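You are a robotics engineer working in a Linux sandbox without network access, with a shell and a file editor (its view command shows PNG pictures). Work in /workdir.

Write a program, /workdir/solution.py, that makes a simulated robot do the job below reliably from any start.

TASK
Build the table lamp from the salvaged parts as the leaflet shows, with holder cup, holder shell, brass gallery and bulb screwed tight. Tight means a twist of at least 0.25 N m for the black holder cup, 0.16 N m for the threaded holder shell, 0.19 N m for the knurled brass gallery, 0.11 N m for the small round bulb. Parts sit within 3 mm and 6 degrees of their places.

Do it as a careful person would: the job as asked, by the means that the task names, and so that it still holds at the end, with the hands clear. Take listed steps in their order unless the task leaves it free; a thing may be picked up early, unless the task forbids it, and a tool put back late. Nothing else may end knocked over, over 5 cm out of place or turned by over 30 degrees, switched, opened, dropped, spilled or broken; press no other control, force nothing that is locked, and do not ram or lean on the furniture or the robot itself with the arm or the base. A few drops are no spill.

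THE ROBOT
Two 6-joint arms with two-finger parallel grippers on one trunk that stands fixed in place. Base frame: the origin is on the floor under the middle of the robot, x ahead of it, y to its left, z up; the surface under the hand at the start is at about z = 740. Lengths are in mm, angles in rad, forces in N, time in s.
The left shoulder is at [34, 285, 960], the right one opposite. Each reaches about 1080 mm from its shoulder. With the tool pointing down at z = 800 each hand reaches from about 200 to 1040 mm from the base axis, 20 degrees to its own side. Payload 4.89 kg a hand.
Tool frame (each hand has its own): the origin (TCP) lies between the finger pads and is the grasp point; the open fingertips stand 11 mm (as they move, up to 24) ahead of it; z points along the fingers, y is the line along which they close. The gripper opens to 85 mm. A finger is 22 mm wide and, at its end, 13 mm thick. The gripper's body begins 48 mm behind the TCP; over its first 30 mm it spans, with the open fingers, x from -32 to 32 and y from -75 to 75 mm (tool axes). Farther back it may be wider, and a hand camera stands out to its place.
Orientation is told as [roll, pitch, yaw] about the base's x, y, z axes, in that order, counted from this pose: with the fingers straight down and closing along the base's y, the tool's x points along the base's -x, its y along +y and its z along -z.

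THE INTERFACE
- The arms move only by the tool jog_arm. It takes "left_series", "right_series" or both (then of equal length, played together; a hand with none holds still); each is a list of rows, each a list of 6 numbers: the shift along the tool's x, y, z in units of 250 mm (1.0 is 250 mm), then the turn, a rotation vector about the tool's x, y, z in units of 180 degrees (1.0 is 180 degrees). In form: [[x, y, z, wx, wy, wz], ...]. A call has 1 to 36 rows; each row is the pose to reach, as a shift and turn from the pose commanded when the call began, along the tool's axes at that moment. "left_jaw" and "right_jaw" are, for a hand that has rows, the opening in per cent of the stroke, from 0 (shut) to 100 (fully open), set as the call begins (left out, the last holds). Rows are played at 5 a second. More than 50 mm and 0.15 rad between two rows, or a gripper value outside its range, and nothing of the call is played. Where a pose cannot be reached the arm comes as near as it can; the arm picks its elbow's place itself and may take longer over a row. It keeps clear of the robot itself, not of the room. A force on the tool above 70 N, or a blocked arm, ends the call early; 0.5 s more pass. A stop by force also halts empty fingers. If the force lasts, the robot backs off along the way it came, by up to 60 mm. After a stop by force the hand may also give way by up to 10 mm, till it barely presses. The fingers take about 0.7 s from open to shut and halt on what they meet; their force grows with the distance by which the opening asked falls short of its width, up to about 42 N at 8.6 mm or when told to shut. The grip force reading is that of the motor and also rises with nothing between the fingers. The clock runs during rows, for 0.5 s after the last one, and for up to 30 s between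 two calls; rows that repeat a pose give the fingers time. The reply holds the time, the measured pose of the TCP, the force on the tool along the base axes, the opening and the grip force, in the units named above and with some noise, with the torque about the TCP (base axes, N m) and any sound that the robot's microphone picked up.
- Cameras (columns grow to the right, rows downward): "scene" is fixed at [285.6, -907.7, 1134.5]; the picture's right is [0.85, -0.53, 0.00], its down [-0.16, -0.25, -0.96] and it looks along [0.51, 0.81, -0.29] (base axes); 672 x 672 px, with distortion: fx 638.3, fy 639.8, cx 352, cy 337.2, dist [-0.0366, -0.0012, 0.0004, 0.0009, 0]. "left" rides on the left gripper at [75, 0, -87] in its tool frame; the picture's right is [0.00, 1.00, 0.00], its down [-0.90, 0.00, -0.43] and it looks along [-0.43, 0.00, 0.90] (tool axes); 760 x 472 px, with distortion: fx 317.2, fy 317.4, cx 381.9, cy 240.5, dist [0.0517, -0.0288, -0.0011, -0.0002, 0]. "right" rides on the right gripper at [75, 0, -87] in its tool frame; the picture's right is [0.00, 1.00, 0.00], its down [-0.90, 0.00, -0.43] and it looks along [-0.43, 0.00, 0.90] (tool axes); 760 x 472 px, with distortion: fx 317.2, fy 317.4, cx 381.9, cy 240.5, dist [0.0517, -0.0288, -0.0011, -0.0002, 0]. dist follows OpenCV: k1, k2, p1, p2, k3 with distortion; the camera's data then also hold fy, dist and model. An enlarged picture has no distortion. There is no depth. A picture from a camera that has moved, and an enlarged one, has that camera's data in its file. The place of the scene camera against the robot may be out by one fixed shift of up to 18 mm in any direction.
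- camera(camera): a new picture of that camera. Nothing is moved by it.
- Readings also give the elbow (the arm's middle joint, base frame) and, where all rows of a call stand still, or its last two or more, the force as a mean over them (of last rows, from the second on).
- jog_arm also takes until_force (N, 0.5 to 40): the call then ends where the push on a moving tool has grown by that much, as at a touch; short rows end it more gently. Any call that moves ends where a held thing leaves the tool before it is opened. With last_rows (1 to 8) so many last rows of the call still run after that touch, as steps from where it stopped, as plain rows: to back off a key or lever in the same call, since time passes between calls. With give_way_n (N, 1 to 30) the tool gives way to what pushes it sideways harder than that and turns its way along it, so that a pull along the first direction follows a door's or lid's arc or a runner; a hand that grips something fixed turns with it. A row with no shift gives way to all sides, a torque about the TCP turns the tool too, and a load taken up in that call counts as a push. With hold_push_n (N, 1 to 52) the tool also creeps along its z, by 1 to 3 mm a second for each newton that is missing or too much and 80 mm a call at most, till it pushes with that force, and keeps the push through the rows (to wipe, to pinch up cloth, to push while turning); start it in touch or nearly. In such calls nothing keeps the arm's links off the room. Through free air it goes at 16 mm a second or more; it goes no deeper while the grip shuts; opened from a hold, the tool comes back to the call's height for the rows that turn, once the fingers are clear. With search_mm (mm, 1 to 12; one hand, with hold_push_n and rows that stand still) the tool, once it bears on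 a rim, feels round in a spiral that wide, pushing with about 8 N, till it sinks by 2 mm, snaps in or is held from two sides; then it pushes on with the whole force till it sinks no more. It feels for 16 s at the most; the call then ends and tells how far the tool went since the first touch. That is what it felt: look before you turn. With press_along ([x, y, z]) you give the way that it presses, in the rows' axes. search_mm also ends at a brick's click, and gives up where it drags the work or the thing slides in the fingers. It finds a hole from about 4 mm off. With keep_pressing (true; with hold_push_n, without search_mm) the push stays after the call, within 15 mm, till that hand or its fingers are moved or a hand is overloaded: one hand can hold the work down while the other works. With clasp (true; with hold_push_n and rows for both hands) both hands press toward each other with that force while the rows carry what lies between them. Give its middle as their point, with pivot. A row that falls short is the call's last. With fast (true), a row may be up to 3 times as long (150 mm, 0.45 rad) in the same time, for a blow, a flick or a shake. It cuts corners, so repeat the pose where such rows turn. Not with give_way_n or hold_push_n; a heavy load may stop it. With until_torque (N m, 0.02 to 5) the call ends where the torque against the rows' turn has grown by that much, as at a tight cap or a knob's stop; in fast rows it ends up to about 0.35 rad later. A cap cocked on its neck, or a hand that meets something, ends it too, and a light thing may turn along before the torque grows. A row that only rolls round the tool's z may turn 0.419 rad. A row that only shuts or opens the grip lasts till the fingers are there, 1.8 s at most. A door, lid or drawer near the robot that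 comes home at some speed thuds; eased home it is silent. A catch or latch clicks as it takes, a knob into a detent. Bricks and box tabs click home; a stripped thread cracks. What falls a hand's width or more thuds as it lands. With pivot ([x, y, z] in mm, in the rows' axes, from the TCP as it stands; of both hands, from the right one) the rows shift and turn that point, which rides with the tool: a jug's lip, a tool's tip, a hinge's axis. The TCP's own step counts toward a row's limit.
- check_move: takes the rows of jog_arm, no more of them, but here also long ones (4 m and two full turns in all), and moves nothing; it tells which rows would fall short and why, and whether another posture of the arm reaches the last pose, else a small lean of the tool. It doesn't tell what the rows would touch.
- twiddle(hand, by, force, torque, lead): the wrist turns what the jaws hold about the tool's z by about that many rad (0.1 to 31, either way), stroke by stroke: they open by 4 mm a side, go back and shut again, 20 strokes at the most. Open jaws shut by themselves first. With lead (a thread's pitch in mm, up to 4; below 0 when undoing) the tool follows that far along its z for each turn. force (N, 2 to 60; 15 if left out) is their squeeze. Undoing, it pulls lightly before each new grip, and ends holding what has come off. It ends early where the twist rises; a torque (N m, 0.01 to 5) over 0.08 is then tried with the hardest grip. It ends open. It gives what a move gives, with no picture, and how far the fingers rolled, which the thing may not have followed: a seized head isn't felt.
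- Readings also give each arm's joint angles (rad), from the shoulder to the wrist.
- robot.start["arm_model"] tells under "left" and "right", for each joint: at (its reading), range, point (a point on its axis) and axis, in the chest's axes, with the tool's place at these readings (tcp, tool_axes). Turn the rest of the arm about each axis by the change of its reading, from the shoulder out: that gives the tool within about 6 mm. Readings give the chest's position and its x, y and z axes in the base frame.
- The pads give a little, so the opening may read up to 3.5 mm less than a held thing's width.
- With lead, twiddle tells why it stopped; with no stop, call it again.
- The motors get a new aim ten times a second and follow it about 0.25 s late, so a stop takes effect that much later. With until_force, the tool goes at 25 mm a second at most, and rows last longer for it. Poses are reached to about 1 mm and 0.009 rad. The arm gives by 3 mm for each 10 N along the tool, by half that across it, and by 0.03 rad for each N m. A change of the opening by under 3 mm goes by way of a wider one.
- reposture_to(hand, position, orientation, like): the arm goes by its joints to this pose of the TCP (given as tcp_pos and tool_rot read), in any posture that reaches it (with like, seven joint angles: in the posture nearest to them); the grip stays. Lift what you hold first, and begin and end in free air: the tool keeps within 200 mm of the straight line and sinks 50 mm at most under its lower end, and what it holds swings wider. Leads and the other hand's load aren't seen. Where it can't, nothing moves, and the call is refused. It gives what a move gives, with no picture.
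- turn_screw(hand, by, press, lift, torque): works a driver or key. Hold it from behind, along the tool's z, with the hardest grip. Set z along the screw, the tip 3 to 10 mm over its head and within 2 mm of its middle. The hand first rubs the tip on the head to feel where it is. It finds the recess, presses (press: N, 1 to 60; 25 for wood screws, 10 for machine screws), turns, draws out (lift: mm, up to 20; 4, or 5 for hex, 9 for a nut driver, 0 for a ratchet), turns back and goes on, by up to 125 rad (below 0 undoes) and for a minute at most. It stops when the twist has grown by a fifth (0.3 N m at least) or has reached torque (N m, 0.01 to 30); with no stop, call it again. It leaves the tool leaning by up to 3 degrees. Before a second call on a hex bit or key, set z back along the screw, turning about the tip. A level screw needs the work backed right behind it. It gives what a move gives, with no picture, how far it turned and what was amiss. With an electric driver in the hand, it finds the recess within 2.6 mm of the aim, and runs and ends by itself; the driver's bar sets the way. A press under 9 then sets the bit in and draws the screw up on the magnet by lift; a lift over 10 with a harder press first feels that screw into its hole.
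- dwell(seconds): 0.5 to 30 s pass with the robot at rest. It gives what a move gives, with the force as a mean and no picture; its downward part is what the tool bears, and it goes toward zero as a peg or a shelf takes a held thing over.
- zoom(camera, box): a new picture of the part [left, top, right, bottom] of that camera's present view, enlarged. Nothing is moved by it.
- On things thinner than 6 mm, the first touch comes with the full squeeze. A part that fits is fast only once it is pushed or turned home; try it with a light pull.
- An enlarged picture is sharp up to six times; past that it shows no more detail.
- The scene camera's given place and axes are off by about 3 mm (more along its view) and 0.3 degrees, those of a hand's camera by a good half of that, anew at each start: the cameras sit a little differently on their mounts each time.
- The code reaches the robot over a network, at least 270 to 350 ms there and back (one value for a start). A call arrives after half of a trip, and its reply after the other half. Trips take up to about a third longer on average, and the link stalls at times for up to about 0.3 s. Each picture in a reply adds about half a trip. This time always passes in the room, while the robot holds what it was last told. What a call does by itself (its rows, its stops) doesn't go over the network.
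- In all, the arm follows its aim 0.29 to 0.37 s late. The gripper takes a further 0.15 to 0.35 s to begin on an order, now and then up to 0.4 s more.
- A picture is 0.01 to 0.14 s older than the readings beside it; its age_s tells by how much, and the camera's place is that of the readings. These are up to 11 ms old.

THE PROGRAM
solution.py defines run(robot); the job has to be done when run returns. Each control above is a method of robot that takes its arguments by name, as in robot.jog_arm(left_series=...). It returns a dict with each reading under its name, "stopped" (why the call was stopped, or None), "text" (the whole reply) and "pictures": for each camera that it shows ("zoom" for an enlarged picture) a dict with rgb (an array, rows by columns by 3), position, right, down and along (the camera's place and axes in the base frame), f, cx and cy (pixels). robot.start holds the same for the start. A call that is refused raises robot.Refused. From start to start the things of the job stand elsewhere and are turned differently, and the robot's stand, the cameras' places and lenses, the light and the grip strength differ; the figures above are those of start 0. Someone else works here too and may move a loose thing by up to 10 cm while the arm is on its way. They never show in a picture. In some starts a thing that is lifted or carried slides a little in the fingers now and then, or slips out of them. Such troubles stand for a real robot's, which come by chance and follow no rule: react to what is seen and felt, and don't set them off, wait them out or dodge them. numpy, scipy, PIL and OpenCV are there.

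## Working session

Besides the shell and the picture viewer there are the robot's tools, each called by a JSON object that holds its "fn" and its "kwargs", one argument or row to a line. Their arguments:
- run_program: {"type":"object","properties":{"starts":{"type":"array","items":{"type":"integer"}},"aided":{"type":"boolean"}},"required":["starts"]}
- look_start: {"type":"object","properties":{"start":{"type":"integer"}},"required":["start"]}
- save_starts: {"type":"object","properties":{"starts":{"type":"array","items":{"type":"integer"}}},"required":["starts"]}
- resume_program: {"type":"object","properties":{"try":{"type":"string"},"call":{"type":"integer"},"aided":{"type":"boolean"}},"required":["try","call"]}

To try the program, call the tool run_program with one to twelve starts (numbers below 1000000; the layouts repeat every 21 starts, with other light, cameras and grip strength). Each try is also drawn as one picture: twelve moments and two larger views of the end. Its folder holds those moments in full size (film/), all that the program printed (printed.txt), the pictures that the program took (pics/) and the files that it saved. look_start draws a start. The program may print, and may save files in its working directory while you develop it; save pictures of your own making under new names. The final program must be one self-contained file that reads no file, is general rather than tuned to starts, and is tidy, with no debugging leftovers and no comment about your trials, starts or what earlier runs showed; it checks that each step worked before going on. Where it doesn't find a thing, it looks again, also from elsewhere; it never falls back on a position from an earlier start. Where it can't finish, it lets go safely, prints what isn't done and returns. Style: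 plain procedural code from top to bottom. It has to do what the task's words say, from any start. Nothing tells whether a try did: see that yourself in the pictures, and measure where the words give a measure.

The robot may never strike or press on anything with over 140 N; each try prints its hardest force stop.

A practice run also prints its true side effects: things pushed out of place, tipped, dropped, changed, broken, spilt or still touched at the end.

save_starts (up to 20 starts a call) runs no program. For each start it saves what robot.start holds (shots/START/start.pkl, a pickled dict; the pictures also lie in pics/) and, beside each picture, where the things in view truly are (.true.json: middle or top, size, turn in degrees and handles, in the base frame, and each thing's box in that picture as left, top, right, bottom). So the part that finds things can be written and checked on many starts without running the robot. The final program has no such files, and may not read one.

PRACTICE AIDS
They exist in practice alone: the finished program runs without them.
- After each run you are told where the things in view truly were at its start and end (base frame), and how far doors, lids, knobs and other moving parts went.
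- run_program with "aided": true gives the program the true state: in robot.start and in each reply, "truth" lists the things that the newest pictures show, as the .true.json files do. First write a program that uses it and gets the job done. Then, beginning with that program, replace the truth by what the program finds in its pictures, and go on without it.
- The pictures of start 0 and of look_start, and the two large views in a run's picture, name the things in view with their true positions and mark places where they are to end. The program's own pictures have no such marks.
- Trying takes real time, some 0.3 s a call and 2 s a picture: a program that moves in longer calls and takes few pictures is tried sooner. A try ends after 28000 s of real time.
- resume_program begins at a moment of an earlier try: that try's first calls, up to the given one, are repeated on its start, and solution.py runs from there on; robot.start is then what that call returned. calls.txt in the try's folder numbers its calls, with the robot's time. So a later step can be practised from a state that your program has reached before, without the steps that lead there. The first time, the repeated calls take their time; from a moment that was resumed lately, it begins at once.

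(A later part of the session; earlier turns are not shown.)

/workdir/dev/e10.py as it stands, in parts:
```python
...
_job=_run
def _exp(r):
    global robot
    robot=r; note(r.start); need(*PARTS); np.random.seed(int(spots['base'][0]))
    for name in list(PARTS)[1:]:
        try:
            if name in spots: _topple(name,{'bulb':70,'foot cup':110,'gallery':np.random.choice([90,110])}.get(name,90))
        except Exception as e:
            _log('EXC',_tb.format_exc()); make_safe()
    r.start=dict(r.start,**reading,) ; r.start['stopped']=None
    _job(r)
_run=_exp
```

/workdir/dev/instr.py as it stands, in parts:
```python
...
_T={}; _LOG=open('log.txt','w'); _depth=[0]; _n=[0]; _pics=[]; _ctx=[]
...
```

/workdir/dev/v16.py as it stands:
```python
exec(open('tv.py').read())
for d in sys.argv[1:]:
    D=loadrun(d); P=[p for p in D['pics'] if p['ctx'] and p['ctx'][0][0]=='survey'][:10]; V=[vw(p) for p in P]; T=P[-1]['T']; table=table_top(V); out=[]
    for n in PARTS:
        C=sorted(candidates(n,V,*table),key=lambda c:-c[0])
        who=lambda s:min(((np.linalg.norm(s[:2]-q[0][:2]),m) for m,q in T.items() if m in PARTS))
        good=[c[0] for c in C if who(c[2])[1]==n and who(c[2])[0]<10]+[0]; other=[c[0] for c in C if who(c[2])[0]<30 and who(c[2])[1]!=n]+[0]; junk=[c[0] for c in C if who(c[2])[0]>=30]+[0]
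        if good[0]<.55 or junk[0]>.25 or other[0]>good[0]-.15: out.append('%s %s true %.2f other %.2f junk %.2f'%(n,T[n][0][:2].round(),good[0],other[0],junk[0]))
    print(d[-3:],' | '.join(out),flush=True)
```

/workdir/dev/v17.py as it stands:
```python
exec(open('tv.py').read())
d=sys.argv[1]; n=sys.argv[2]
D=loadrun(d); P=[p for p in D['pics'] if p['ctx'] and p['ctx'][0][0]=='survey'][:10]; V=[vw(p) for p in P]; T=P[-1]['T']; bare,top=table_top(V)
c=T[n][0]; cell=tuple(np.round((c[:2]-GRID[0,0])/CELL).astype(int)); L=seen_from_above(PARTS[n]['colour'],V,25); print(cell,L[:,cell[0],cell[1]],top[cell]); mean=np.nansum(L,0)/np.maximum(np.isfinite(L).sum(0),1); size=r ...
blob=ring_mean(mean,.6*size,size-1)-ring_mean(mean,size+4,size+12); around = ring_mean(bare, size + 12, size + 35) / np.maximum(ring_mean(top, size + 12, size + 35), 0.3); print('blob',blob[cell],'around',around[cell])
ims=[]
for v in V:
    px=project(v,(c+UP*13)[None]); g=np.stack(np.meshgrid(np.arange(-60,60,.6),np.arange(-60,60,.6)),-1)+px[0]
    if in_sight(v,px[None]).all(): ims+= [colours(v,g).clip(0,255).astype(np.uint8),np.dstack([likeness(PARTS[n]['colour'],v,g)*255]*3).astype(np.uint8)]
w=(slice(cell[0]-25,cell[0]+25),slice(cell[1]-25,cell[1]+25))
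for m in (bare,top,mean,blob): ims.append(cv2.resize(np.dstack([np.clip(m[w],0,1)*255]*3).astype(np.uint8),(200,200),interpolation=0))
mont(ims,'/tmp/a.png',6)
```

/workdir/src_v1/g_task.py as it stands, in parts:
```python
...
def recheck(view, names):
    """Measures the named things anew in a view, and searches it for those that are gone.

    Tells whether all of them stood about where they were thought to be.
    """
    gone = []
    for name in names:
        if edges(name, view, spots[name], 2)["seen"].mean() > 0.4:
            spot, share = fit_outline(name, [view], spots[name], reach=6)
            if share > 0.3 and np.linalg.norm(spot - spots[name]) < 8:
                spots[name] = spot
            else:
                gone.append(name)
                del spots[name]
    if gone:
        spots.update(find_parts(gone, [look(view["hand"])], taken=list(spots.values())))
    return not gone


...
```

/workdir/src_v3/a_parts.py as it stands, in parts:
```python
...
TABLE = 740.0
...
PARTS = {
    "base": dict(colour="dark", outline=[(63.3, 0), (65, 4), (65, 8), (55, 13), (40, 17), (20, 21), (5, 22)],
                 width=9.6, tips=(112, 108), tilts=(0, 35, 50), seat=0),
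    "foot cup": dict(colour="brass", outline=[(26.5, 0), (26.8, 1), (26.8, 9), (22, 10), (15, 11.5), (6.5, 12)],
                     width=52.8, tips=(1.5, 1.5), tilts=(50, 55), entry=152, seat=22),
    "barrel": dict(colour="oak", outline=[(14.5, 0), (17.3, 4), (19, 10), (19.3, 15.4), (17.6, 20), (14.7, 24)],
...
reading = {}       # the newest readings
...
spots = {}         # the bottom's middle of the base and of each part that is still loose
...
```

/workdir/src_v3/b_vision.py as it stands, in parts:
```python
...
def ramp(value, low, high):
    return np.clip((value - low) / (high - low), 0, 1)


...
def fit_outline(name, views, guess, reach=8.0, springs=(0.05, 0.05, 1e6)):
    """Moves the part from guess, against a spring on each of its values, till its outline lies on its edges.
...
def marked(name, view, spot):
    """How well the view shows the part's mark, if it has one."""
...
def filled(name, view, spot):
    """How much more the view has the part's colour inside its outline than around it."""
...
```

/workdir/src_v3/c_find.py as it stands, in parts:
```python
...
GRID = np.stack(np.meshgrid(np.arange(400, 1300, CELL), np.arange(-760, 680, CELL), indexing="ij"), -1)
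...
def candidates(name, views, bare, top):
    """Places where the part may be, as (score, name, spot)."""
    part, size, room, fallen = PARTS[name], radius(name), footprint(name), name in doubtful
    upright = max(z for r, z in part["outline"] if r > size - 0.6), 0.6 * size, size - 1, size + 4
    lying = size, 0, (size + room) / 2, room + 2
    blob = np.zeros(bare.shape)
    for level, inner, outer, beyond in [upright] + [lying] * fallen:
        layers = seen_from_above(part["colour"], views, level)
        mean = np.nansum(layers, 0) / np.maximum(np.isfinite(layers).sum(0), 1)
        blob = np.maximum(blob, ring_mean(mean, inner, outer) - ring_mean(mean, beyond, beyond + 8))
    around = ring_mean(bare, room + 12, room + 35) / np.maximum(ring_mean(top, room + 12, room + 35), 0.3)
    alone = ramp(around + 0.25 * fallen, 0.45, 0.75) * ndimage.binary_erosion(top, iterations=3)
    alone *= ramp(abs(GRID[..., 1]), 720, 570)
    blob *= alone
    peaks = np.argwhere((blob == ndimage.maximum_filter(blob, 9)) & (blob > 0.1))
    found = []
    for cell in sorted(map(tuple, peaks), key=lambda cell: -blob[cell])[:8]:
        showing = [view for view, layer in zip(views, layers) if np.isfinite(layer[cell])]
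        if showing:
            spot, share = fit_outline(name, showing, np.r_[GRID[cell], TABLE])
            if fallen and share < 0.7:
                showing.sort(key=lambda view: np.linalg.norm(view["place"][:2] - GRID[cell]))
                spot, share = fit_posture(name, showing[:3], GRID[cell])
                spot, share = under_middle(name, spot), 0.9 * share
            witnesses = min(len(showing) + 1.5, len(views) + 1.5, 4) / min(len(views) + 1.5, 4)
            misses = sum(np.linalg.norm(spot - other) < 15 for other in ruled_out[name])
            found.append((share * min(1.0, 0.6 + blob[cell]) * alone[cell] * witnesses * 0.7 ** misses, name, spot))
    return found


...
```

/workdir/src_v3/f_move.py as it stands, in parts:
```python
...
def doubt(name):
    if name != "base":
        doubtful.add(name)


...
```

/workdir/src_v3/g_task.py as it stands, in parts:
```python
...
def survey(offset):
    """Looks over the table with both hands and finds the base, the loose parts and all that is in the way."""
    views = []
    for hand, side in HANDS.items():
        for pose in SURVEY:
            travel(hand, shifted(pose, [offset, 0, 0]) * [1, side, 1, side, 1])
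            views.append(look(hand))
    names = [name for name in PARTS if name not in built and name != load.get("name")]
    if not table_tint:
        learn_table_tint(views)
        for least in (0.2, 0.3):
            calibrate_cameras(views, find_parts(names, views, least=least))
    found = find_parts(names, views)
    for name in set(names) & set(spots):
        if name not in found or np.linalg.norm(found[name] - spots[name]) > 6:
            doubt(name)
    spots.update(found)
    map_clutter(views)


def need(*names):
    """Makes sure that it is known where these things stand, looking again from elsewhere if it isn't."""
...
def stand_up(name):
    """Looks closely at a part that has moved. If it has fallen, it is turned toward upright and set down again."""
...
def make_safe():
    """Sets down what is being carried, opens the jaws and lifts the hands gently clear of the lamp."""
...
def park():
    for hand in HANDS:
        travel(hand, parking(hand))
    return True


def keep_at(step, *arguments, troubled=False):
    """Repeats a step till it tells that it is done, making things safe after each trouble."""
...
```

View /tmp/a.png

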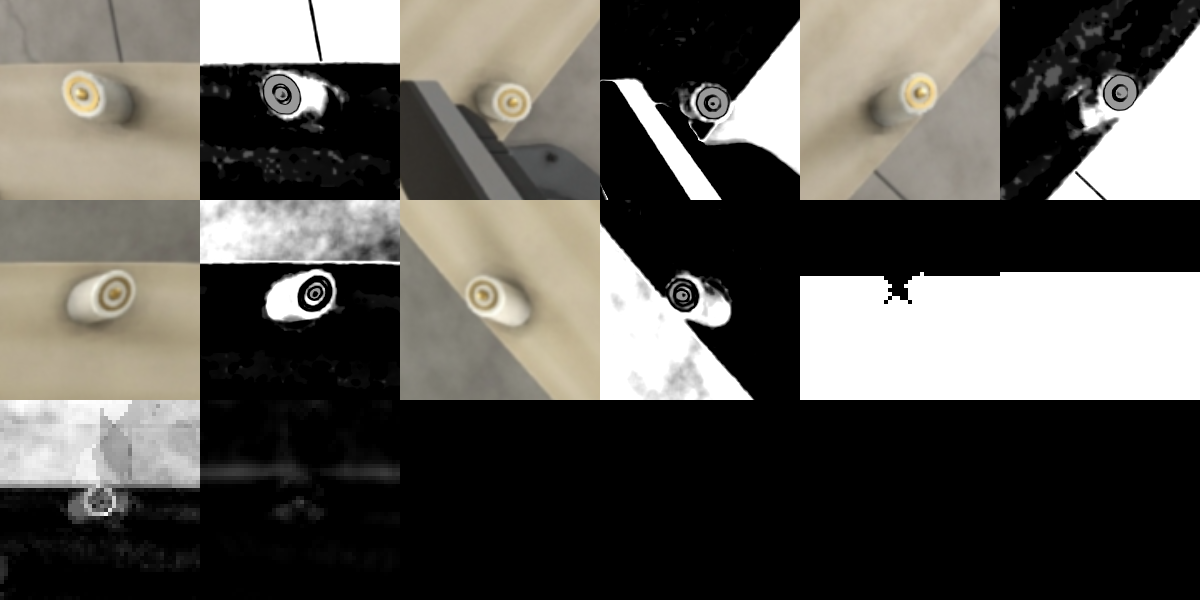

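```bash
cd /workdir/dev; cat >> v17.py <<'E'
alone = ramp(around, 0.45, 0.75) * ndimage.binary_erosion(top, iterations=3)*ramp(abs(GRID[..., 1]), 720, 570); blob*=alone
peaks = np.argwhere((blob == ndimage.maximum_filter(blob, 9)) & (blob > 0.1))
for q in sorted(map(tuple, peaks), key=lambda cell: -blob[cell])[:16]:
    S=[v for v,l in zip(V,L) if np.isfinite(l[q])]; s,sh=fit_outline(n,S,np.r_[GRID[q],TABLE]); print(GRID[q],'%.2f'%blob[q],s[:2],'share %.2f mark %.2f fill %.2f'%(sh,np.mean([marked(n,v,s) for v in S]),np.mean([filled(n,v,s) for v in S])),len(S))
E
python3 v17.py ../runs/018_start131 insert; python3 v17.py ../runs/014_start26 insert
```

```text
(np.int64(49), np.int64(186)) [ nan  nan 0.   0.57 0.    nan  nan 0.    nan 0.25] True
blob 0.24983811 around 0.9236363
[ 668. -148.] 0.57 [ 666.89 -151.45] share 0.30 mark 0.00 fill 0.52 6
[688. 256.] 0.48 [681.84 258.15] share 0.15 mark 0.00 fill 0.31 6
[1064. -228.] 0.47 [1076.41 -226.07] share 0.27 mark 0.00 fill 0.53 3
[1276.  524.] 0.41 [1282.87  522.99] share 0.04 mark 0.00 fill 0.21 2
[964. 148.] 0.31 [973.3  154.19] share 0.26 mark 0.00 fill 0.32 5
[1276. -448.] 0.28 [1276. -448.] share 0.00 mark 0.00 fill 0.09 2
[1276. -416.] 0.28 [1276. -416.] share 0.00 mark 0.00 fill 0.02 1
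[1276. -472.] 0.28 [1282.55 -465.83] share 0.03 mark 0.00 fill 0.15 2
[1272. -376.] 0.27 [1272. -376.] share 0.00 mark 0.00 fill 0.00 1
[1272. -260.] 0.25 [1264.26 -258.03] share 0.09 mark 0.00 fill 0.09 2
[596. -16.] 0.25 [595.22 -17.85] share 0.44 mark 0.21 fill 0.37 5
[1272. -340.] 0.25 [1274.46 -344.46] share 0.03 mark 0.00 fill 0.12 2
[1272. -300.] 0.22 [1272.18 -297.61] share 0.01 mark 0.00 fill 0.02 3
[1276.  456.] 0.19 [1279.34  450.83] share 0.02 mark 0.00 fill 0.00 2
[1276.  376.] 0.18 [1276.27  377.55] share 0.02 mark 0.00 fill -0.02 1
[1276.  408.] 0.18 [1276.  408.] share 0.00 mark 0.00 fill -0.03 1
(np.int64(49), np.int64(186)) [nan nan 0.  0.6 0.  nan nan 0.  nan 0. ] True
blob 0.17811692 around 1.0
[ 668. -148.] 0.58 [ 668.6  -151.62] share 0.33 mark 0.00 fill 0.57 5
[1064. -228.] 0.46 [1068.86 -228.68] share 0.15 mark 0.00 fill 0.51 3
[688. 256.] 0.43 [685.35 257.48] share 0.13 mark 0.00 fill 0.29 6
[1280.  536.] 0.34 [1286.45  538.14] share 0.07 mark 0.00 fill 0.20 1
[968. 152.] 0.32 [975.38 154.47] share 0.24 mark 0.00 fill 0.33 6
[1276. -416.] 0.28 [1276. -416.] share 0.00 mark 0.00 fill -0.01 1
[1276. -380.] 0.28 [1276. -380.] share 0.00 mark 0.00 fill -0.02 1
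[1276. -452.] 0.27 [1279.59 -450.9 ] share 0.01 mark 0.00 fill 0.12 2
[1276. -336.] 0.27 [1278.18 -337.86] share 0.01 mark 0.00 fill 0.10 3
[600. -20.] 0.23 [596.81 -17.76] share 0.41 mark 0.30 fill 0.35 5
[1280. -264.] 0.21 [1277.18 -260.71] share 0.05 mark 0.00 fill 0.12 2
[ 980. -500.] 0.19 [ 980.1  -503.16] share 0.12 mark 0.00 fill 0.12 3
[1172.  220.] 0.17 [1168.46  217.66] share 0.10 mark 0.00 fill 0.11 2
[1280.  464.] 0.17 [1273.9  462.5] share 0.03 mark 0.00 fill 0.01 2
[1280.  496.] 0.17 [1283.66  505.38] share 0.03 mark 0.00 fill 0.07 2
[ 724. -324.] 0.16 [ 720.28 -319.12] share 0.15 mark 0.02 fill 0.10 5
```

```bash
cd /workdir && cat > dev/sub.py <<'E'
def sub(p,a,b):
    s=open('/workdir/src/'+p).read(); assert s.count(a)==1,(p,a,s.count(a)); open('/workdir/src/'+p,'w').write(s.replace(a,b))
E
python3 - <<'E'
exec(open('dev/sub.py').read())
sub('c_find.py','alone *= ramp(abs(GRID[..., 1]), 720, 570)','alone *= ramp(abs(GRID[..., 1]), 720, 570) * ramp(GRID[..., 0], 1250, 1150)')
sub('c_find.py','-blob[cell])[:8]','-blob[cell])[:10]')
sub('g_task.py','''    for name in set(names) & set(spots):
        if name not in found or np.linalg.norm(found[name] - spots[name]) > 6:
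            doubt(name)
''','''    for name in names:
        if name not in found or np.linalg.norm(found[name] - spots.get(name, found[name])) > 6:
            doubt(name)
''')
s=open('dev/e10.py').read()
s=s.replace("for name in list(PARTS)[1:]:","for name in ('holder cup','insert','shell','bulb','shade'):")
s=s.replace("""    r.start=dict(r.start,**reading,) ; r.start['stopped']=None
    _job(r)""","""    for name in ('holder cup','insert','shell','bulb','shade'):
        if name in ('shell','bulb','shade'): spots.pop(name,None)
    def up(name):
        need(name)
        if name in doubtful: stand_up(name)
        return name not in doubtful
    for name in ('holder cup','insert','shell','bulb','shade'):
        t=reading['time_s']
        try: ok=keep_at(up,name)
        except LookupError as e: ok=repr(e); make_safe()
        print(name,ok,'%.0f s'%(reading['time_s']-t),'tilt',_T[name]['tilt'])
    park()""")
open('dev/e12.py','w').write(s)
E
sed -i "s/if name in spots: _topple(name/if name in spots and name not in doubtful: _topple(name/" dev/e12.py; ./build.sh dev/instr.py dev/e12.py; cd dev; python3 v16.py ../runs/018_start131 ../runs/014_start26 ../runs/014_start37
```

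```text
1313 solution.py
131 barrel [ 841. -173.] true 0.91 other 0.17 junk 0.29 | insert [597. -18.] true 0.37 other 0.30 junk 0.20 | shade [ 709. -308.] true 0.48 other 0.00 junk 0.05
t26 barrel [ 841. -173.] true 0.91 other 0.18 junk 0.27 | insert [597. -18.] true 0.34 other 0.33 junk 0.17 | shade [ 709. -308.] true 0.47 other 0.00 junk 0.13
t37 barrel [ 795. -427.] true 0.93 other 0.00 junk 0.29 | insert [1091. -368.] true 0.50 other 0.29 junk 0.20
```

{"fn": "run_program", "kwargs": {
  "starts": [132,133,134,135,136,137],
  "aided": true
}}

```text
start 132: the program ran to its end; ended at 744 s after 291 calls; force stops 0; side effects: none; picture: runs/019_start132/film.png
truly, at the start (base frame, mm): cast iron lamp base middle [728.0, -23.0, 816.0], turned -22.0 degrees; brass foot cup middle [694.0, 335.0, 746.0], turned -80.0 degrees; turned oak barrel middle [710.0, -373.0, 752.0], turned -171.0 degrees; brown reel insulator middle [707.0, 220.0, 754.0], turned 157.0 degrees; white porcelain disc middle [662.0, -190.0, 747.0], turned 2.0 degrees; green glazed ball middle [994.0, -60.0, 754.0], turned -121.0 degrees; brass neck sleeve middle [916.0, -92.0, 747.0], turned -111.0 degrees; porcelain holder insert middle [721.0, -486.0, 753.0], turned -155.0 degrees; cream glass shade middle [852.0, -243.0, 780.0], turned 95.0 degrees; black holder cup middle [758.0, -196.0, 754.0], turned 78.0 degrees; threaded holder shell middle [806.0, 157.0, 759.0], turned -137.0 degrees; knurled brass gallery middle [888.0, -373.0, 748.0], turned 8.0 degrees; small round bulb middle [863.0, 54.0, 776.0], turned 38.0 degrees
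truly, at the end (base frame, mm): cast iron lamp base middle [728.0, -23.0, 816.0], turned -22.0 degrees; brass foot cup middle [694.0, 335.0, 746.0], turned -80.0 degrees; turned oak barrel middle [710.0, -373.0, 752.0], turned -171.0 degrees; brown reel insulator middle [707.0, 220.0, 754.0], turned 157.0 degrees; white porcelain disc middle [662.0, -190.0, 747.0], turned 2.0 degrees; green glazed ball middle [994.0, -60.0, 754.0], turned -121.0 degrees; brass neck sleeve middle [916.0, -92.0, 747.0], turned -111.0 degrees; porcelain holder insert middle [780.0, -461.0, 753.0], turned 72.0 degrees; cream glass shade middle [866.0, -248.0, 769.0], turned 76.0 degrees; black holder cup middle [847.0, -189.0, 760.0], turned 152.0 degrees; threaded holder shell middle [840.0, 179.0, 759.0], turned -145.0 degrees; knurled brass gallery middle [888.0, -373.0, 748.0], turned 8.0 degrees; small round bulb middle [982.0, 219.0, 776.0], turned 18.0 degrees
holder cup LookupError("can't get at the fallen holder cup") 207 s tilt 90
insert True 70 s tilt 0
shell True 73 s tilt 0
bulb True 85 s tilt 0
shade LookupError("can't get at the fallen shade") 44 s tilt 90
MB 241 built 0 sim 744 real 1347

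start 133: the program ran to its end; ended at 1844 s after 740 calls; force stops 1, the hardest at 80 N; side effects: none; picture: runs/019_start133/film.png
truly, at the start (base frame, mm): cast iron lamp base middle [856.0, 96.0, 816.0], turned -77.0 degrees; brass foot cup middle [749.0, 244.0, 746.0], turned -141.0 degrees; turned oak barrel middle [704.0, -227.0, 752.0], turned -141.0 degrees; brown reel insulator middle [892.0, 435.0, 754.0], turned -87.0 degrees; white porcelain disc middle [1024.0, 24.0, 747.0], turned -51.0 degrees; green glazed ball middle [1025.0, -69.0, 754.0], turned -136.0 degrees; brass neck sleeve middle [729.0, -43.0, 747.0], turned 51.0 degrees; porcelain holder insert middle [861.0, -229.0, 753.0], turned 80.0 degrees; cream glass shade middle [928.0, -85.0, 780.0], turned -22.0 degrees; black holder cup middle [793.0, -308.0, 754.0], turned -20.0 degrees; threaded holder shell middle [735.0, 363.0, 759.0], turned 22.0 degrees; knurled brass gallery middle [790.0, -177.0, 748.0], turned -4.0 degrees; small round bulb middle [927.0, 258.0, 776.0], turned -118.0 degrees
truly, at the end (base frame, mm): cast iron lamp base middle [856.0, 96.0, 816.0], turned -77.0 degrees; brass foot cup middle [749.0, 244.0, 746.0], turned -141.0 degrees; turned oak barrel middle [704.0, -227.0, 752.0], turned -141.0 degrees; brown reel insulator middle [892.0, 435.0, 754.0], turned -87.0 degrees; white porcelain disc middle [1024.0, 24.0, 747.0], turned -51.0 degrees; green glazed ball middle [1025.0, -69.0, 754.0], turned -136.0 degrees; brass neck sleeve middle [729.0, -43.0, 747.0], turned 51.0 degrees; porcelain holder insert middle [860.0, -281.0, 753.0], turned 114.0 degrees; cream glass shade middle [840.0, -78.0, 780.0], turned -76.0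 degrees; black holder cup middle [982.0, -155.0, 759.0], turned -52.0 degrees; threaded holder shell middle [1038.0, 322.0, 759.0], turned 74.0 degrees; knurled brass gallery middle [790.0, -177.0, 748.0], turned -4.0 degrees; small round bulb middle [1038.0, 464.0, 759.0], turned 4.0 degrees
Trying again: the right arm was stopped on its way: None
Trying again: the right arm was stopped on its way: stopped in row 3 (right hand): the force on the tool passed its limit at 80 N (the readings are from after the stop); the commanded pose is now the measured one
Trying again: the holder cup slipped out of the fingers
holder cup LookupError("can't get at the fallen holder cup") 182 s tilt 50
insert True 63 s tilt 0
shell True 90 s tilt 0
bulb False 1158 s tilt 78
shade True 75 s tilt 0
MB 196 built 0 sim 1844 real 3354

start 134: the program ran to its end; ended at 836 s after 310 calls; force stops 0; side effects: none; picture: runs/019_start134/film.png
truly, at the start (base frame, mm): cast iron lamp base middle [761.0, -30.0, 816.0], turned 4.0 degrees; brass foot cup middle [735.0, 293.0, 746.0], turned -49.0 degrees; turned oak barrel middle [704.0, -155.0, 752.0], turned 94.0 degrees; brown reel insulator middle [923.0, 282.0, 754.0], turned 96.0 degrees; white porcelain disc middle [616.0, 85.0, 747.0], turned -29.0 degrees; green glazed ball middle [650.0, -3.0, 754.0], turned -68.0 degrees; brass neck sleeve middle [938.0, 23.0, 747.0], turned -177.0 degrees; porcelain holder insert middle [618.0, -243.0, 753.0], turned 59.0 degrees; cream glass shade middle [790.0, -181.0, 780.0], turned -122.0 degrees; black holder cup middle [882.0, -88.0, 754.0], turned -85.0 degrees; threaded holder shell middle [783.0, 97.0, 759.0], turned -122.0 degrees; knurled brass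 gallery middle [639.0, -398.0, 748.0], turned -82.0 degrees; small round bulb middle [944.0, 187.0, 776.0], turned 134.0 degrees
truly, at the end (base frame, mm): cast iron lamp base middle [761.0, -30.0, 816.0], turned 4.0 degrees; brass foot cup middle [735.0, 293.0, 746.0], turned -49.0 degrees; turned oak barrel middle [704.0, -155.0, 752.0], turned 94.0 degrees; brown reel insulator middle [923.0, 282.0, 754.0], turned 96.0 degrees; white porcelain disc middle [616.0, 85.0, 747.0], turned -29.0 degrees; green glazed ball middle [650.0, -3.0, 754.0], turned -68.0 degrees; brass neck sleeve middle [938.0, 23.0, 747.0], turned -177.0 degrees; porcelain holder insert middle [659.0, -262.0, 753.0], turned 118.0 degrees; cream glass shade middle [840.0, -219.0, 780.0], turned -11.0 degrees; black holder cup middle [913.0, -100.0, 754.0], turned -58.0 degrees; threaded holder shell middle [759.0, 140.0, 759.0], turned 175.0 degrees; knurled brass gallery middle [639.0, -398.0, 748.0], turned -82.0 degrees; small round bulb middle [1056.0, 302.0, 776.0], turned -104.0 degrees
holder cup True 98 s tilt 0
insert True 263 s tilt 0
shell True 77 s tilt 0
bulb True 69 s tilt 0
shade True 62 s tilt 0
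MB 282 built 0 sim 836 real 1417

start 135: the program ran to its end; ended at 789 s after 281 calls; force stops 0; side effects: none; picture: runs/019_start135/film.png
truly, at the start (base frame, mm): cast iron lamp base middle [695.0, 155.0, 816.0], turned -173.0 degrees; brass foot cup middle [847.0, 1.0, 746.0], turned 176.0 degrees; turned oak barrel middle [713.0, -237.0, 752.0], turned -164.0 degrees; brown reel insulator middle [696.0, 317.0, 754.0], turned -119.0 degrees; white porcelain disc middle [684.0, -351.0, 747.0], turned -23.0 degrees; green glazed ball middle [567.0, 106.0, 754.0], turned 16.0 degrees; brass neck sleeve middle [657.0, -30.0, 747.0], turned 93.0 degrees; porcelain holder insert middle [565.0, -6.0, 753.0], turned -32.0 degrees; cream glass shade middle [611.0, -172.0, 780.0], turned 21.0 degrees; black holder cup middle [866.0, 88.0, 754.0], turned 142.0 degrees; threaded holder shell middle [800.0, 436.0, 759.0], turned -93.0 degrees; knurled brass gallery middle [760.0, -137.0, 748.0], turned 12.0 degrees; small round bulb middle [605.0, 276.0, 776.0], turned 167.0 degrees
truly, at the end (base frame, mm): cast iron lamp base middle [695.0, 155.0, 816.0], turned -173.0 degrees; brass foot cup middle [847.0, 1.0, 746.0], turned 176.0 degrees; turned oak barrel middle [713.0, -237.0, 752.0], turned -164.0 degrees; brown reel insulator middle [696.0, 317.0, 754.0], turned -119.0 degrees; white porcelain disc middle [684.0, -351.0, 747.0], turned -23.0 degrees; green glazed ball middle [567.0, 106.0, 754.0], turned 16.0 degrees; brass neck sleeve middle [657.0, -30.0, 747.0], turned 93.0 degrees; porcelain holder insert middle [641.0, -140.0, 753.0], turned 144.0 degrees; cream glass shade middle [840.0, -299.0, 780.0], turned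 151.0 degrees; black holder cup middle [939.0, 269.0, 754.0], turned -17.0 degrees; threaded holder shell middle [820.0, 340.0, 759.0], turned -30.0 degrees; knurled brass gallery middle [760.0, -137.0, 748.0], turned 12.0 degrees; small round bulb middle [660.0, 463.0, 776.0], turned -124.0 degrees
holder cup True 85 s tilt 0
insert True 90 s tilt 0
shell True 181 s tilt 0
bulb True 76 s tilt 0
shade True 78 s tilt 0
MB 248 built 0 sim 788 real 1273

start 136: the program ran to its end; ended at 724 s after 268 calls; force stops 0; side effects: none; picture: runs/019_start136/film.png
truly, at the start (base frame, mm): cast iron lamp base middle [823.0, 47.0, 816.0], turned 11.0 degrees; brass foot cup middle [652.0, 117.0, 746.0], turned -104.0 degrees; turned oak barrel middle [680.0, -168.0, 752.0], turned 87.0 degrees; brown reel insulator middle [835.0, 185.0, 754.0], turned -137.0 degrees; white porcelain disc middle [807.0, -301.0, 747.0], turned -53.0 degrees; green glazed ball middle [739.0, 245.0, 754.0], turned 178.0 degrees; brass neck sleeve middle [888.0, 314.0, 747.0], turned -148.0 degrees; porcelain holder insert middle [718.0, -245.0, 753.0], turned -2.0 degrees; cream glass shade middle [890.0, -278.0, 780.0], turned -65.0 degrees; black holder cup middle [914.0, -86.0, 754.0], turned 29.0 degrees; threaded holder shell middle [680.0, 355.0, 759.0], turned 73.0 degrees; knurled brass gallery middle [695.0, -19.0, 748.0], turned -75.0 degrees; small round bulb middle [966.0, 92.0, 776.0], turned 138.0 degrees
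truly, at the end (base frame, mm): cast iron lamp base middle [823.0, 47.0, 816.0], turned 11.0 degrees; brass foot cup middle [652.0, 117.0, 746.0], turned -104.0 degrees; turned oak barrel middle [680.0, -168.0, 752.0], turned 87.0 degrees; brown reel insulator middle [835.0, 185.0, 754.0], turned -137.0 degrees; white porcelain disc middle [807.0, -301.0, 747.0], turned -53.0 degrees; green glazed ball middle [739.0, 245.0, 754.0], turned 178.0 degrees; brass neck sleeve middle [888.0, 314.0, 747.0], turned -148.0 degrees; porcelain holder insert middle [781.0, -121.0, 753.0], turned -89.0 degrees; cream glass shade middle [960.0, -301.0, 780.0], turned 133.0 degrees; black holder cup middle [900.0, -100.0, 754.0], turned 82.0 degrees; threaded holder shell middle [780.0, 360.0, 759.0], turned 0.0 degrees; knurled brass gallery middle [695.0, -19.0, 748.0], turned -75.0 degrees; small round bulb middle [1038.0, 303.0, 776.0], turned -84.0 degrees
holder cup True 56 s tilt 0
insert True 90 s tilt 0
shell True 168 s tilt 0
bulb True 74 s tilt 0
shade True 70 s tilt 0
MB 258 built 0 sim 724 real 1243

start 137: the program ran to its end; ended at 717 s after 260 calls; force stops 0; side effects: none; picture: runs/019_start137/film.png
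truly, at the start (base frame, mm): cast iron lamp base middle [795.0, -39.0, 816.0], turned 173.0 degrees; brass foot cup middle [649.0, 241.0, 746.0], turned -86.0 degrees; turned oak barrel middle [679.0, -383.0, 752.0], turned 177.0 degrees; brown reel insulator middle [710.0, 125.0, 754.0], turned 122.0 degrees; white porcelain disc middle [664.0, -154.0, 747.0], turned 75.0 degrees; green glazed ball middle [631.0, 143.0, 754.0], turned -136.0 degrees; brass neck sleeve middle [608.0, 43.0, 747.0], turned 80.0 degrees; porcelain holder insert middle [633.0, -231.0, 753.0], turned -60.0 degrees; cream glass shade middle [761.0, -392.0, 780.0], turned 36.0 degrees; black holder cup middle [858.0, -249.0, 754.0], turned 65.0 degrees; threaded holder shell middle [763.0, 266.0, 759.0], turned 13.0 degrees; knurled brass gallery middle [717.0, -268.0, 748.0], turned 98.0 degrees; small round bulb middle [885.0, 193.0, 776.0], turned 141.0 degrees
truly, at the end (base frame, mm): cast iron lamp base middle [795.0, -39.0, 816.0], turned 173.0 degrees; brass foot cup middle [649.0, 241.0, 746.0], turned -86.0 degrees; turned oak barrel middle [679.0, -383.0, 752.0], turned 177.0 degrees; brown reel insulator middle [710.0, 125.0, 754.0], turned 122.0 degrees; white porcelain disc middle [664.0, -154.0, 747.0], turned 75.0 degrees; green glazed ball middle [631.0, 143.0, 754.0], turned -136.0 degrees; brass neck sleeve middle [608.0, 43.0, 747.0], turned 80.0 degrees; porcelain holder insert middle [840.0, -319.0, 753.0], turned 159.0 degrees; cream glass shade middle [800.0, -460.0, 780.0], turned -157.0 degrees; black holder cup middle [840.0, -201.0, 754.0], turned 70.0 degrees; threaded holder shell middle [781.0, 300.0, 759.0], turned -171.0 degrees; knurled brass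 gallery middle [717.0, -268.0, 748.0], turned 98.0 degrees; small round bulb middle [918.0, 242.0, 776.0], turned -41.0 degrees
holder cup True 69 s tilt 0
insert True 78 s tilt 0
shell True 167 s tilt 0
bulb True 63 s tilt 0
shade True 82 s tilt 180
MB 268 built 0 sim 716 real 1261
```

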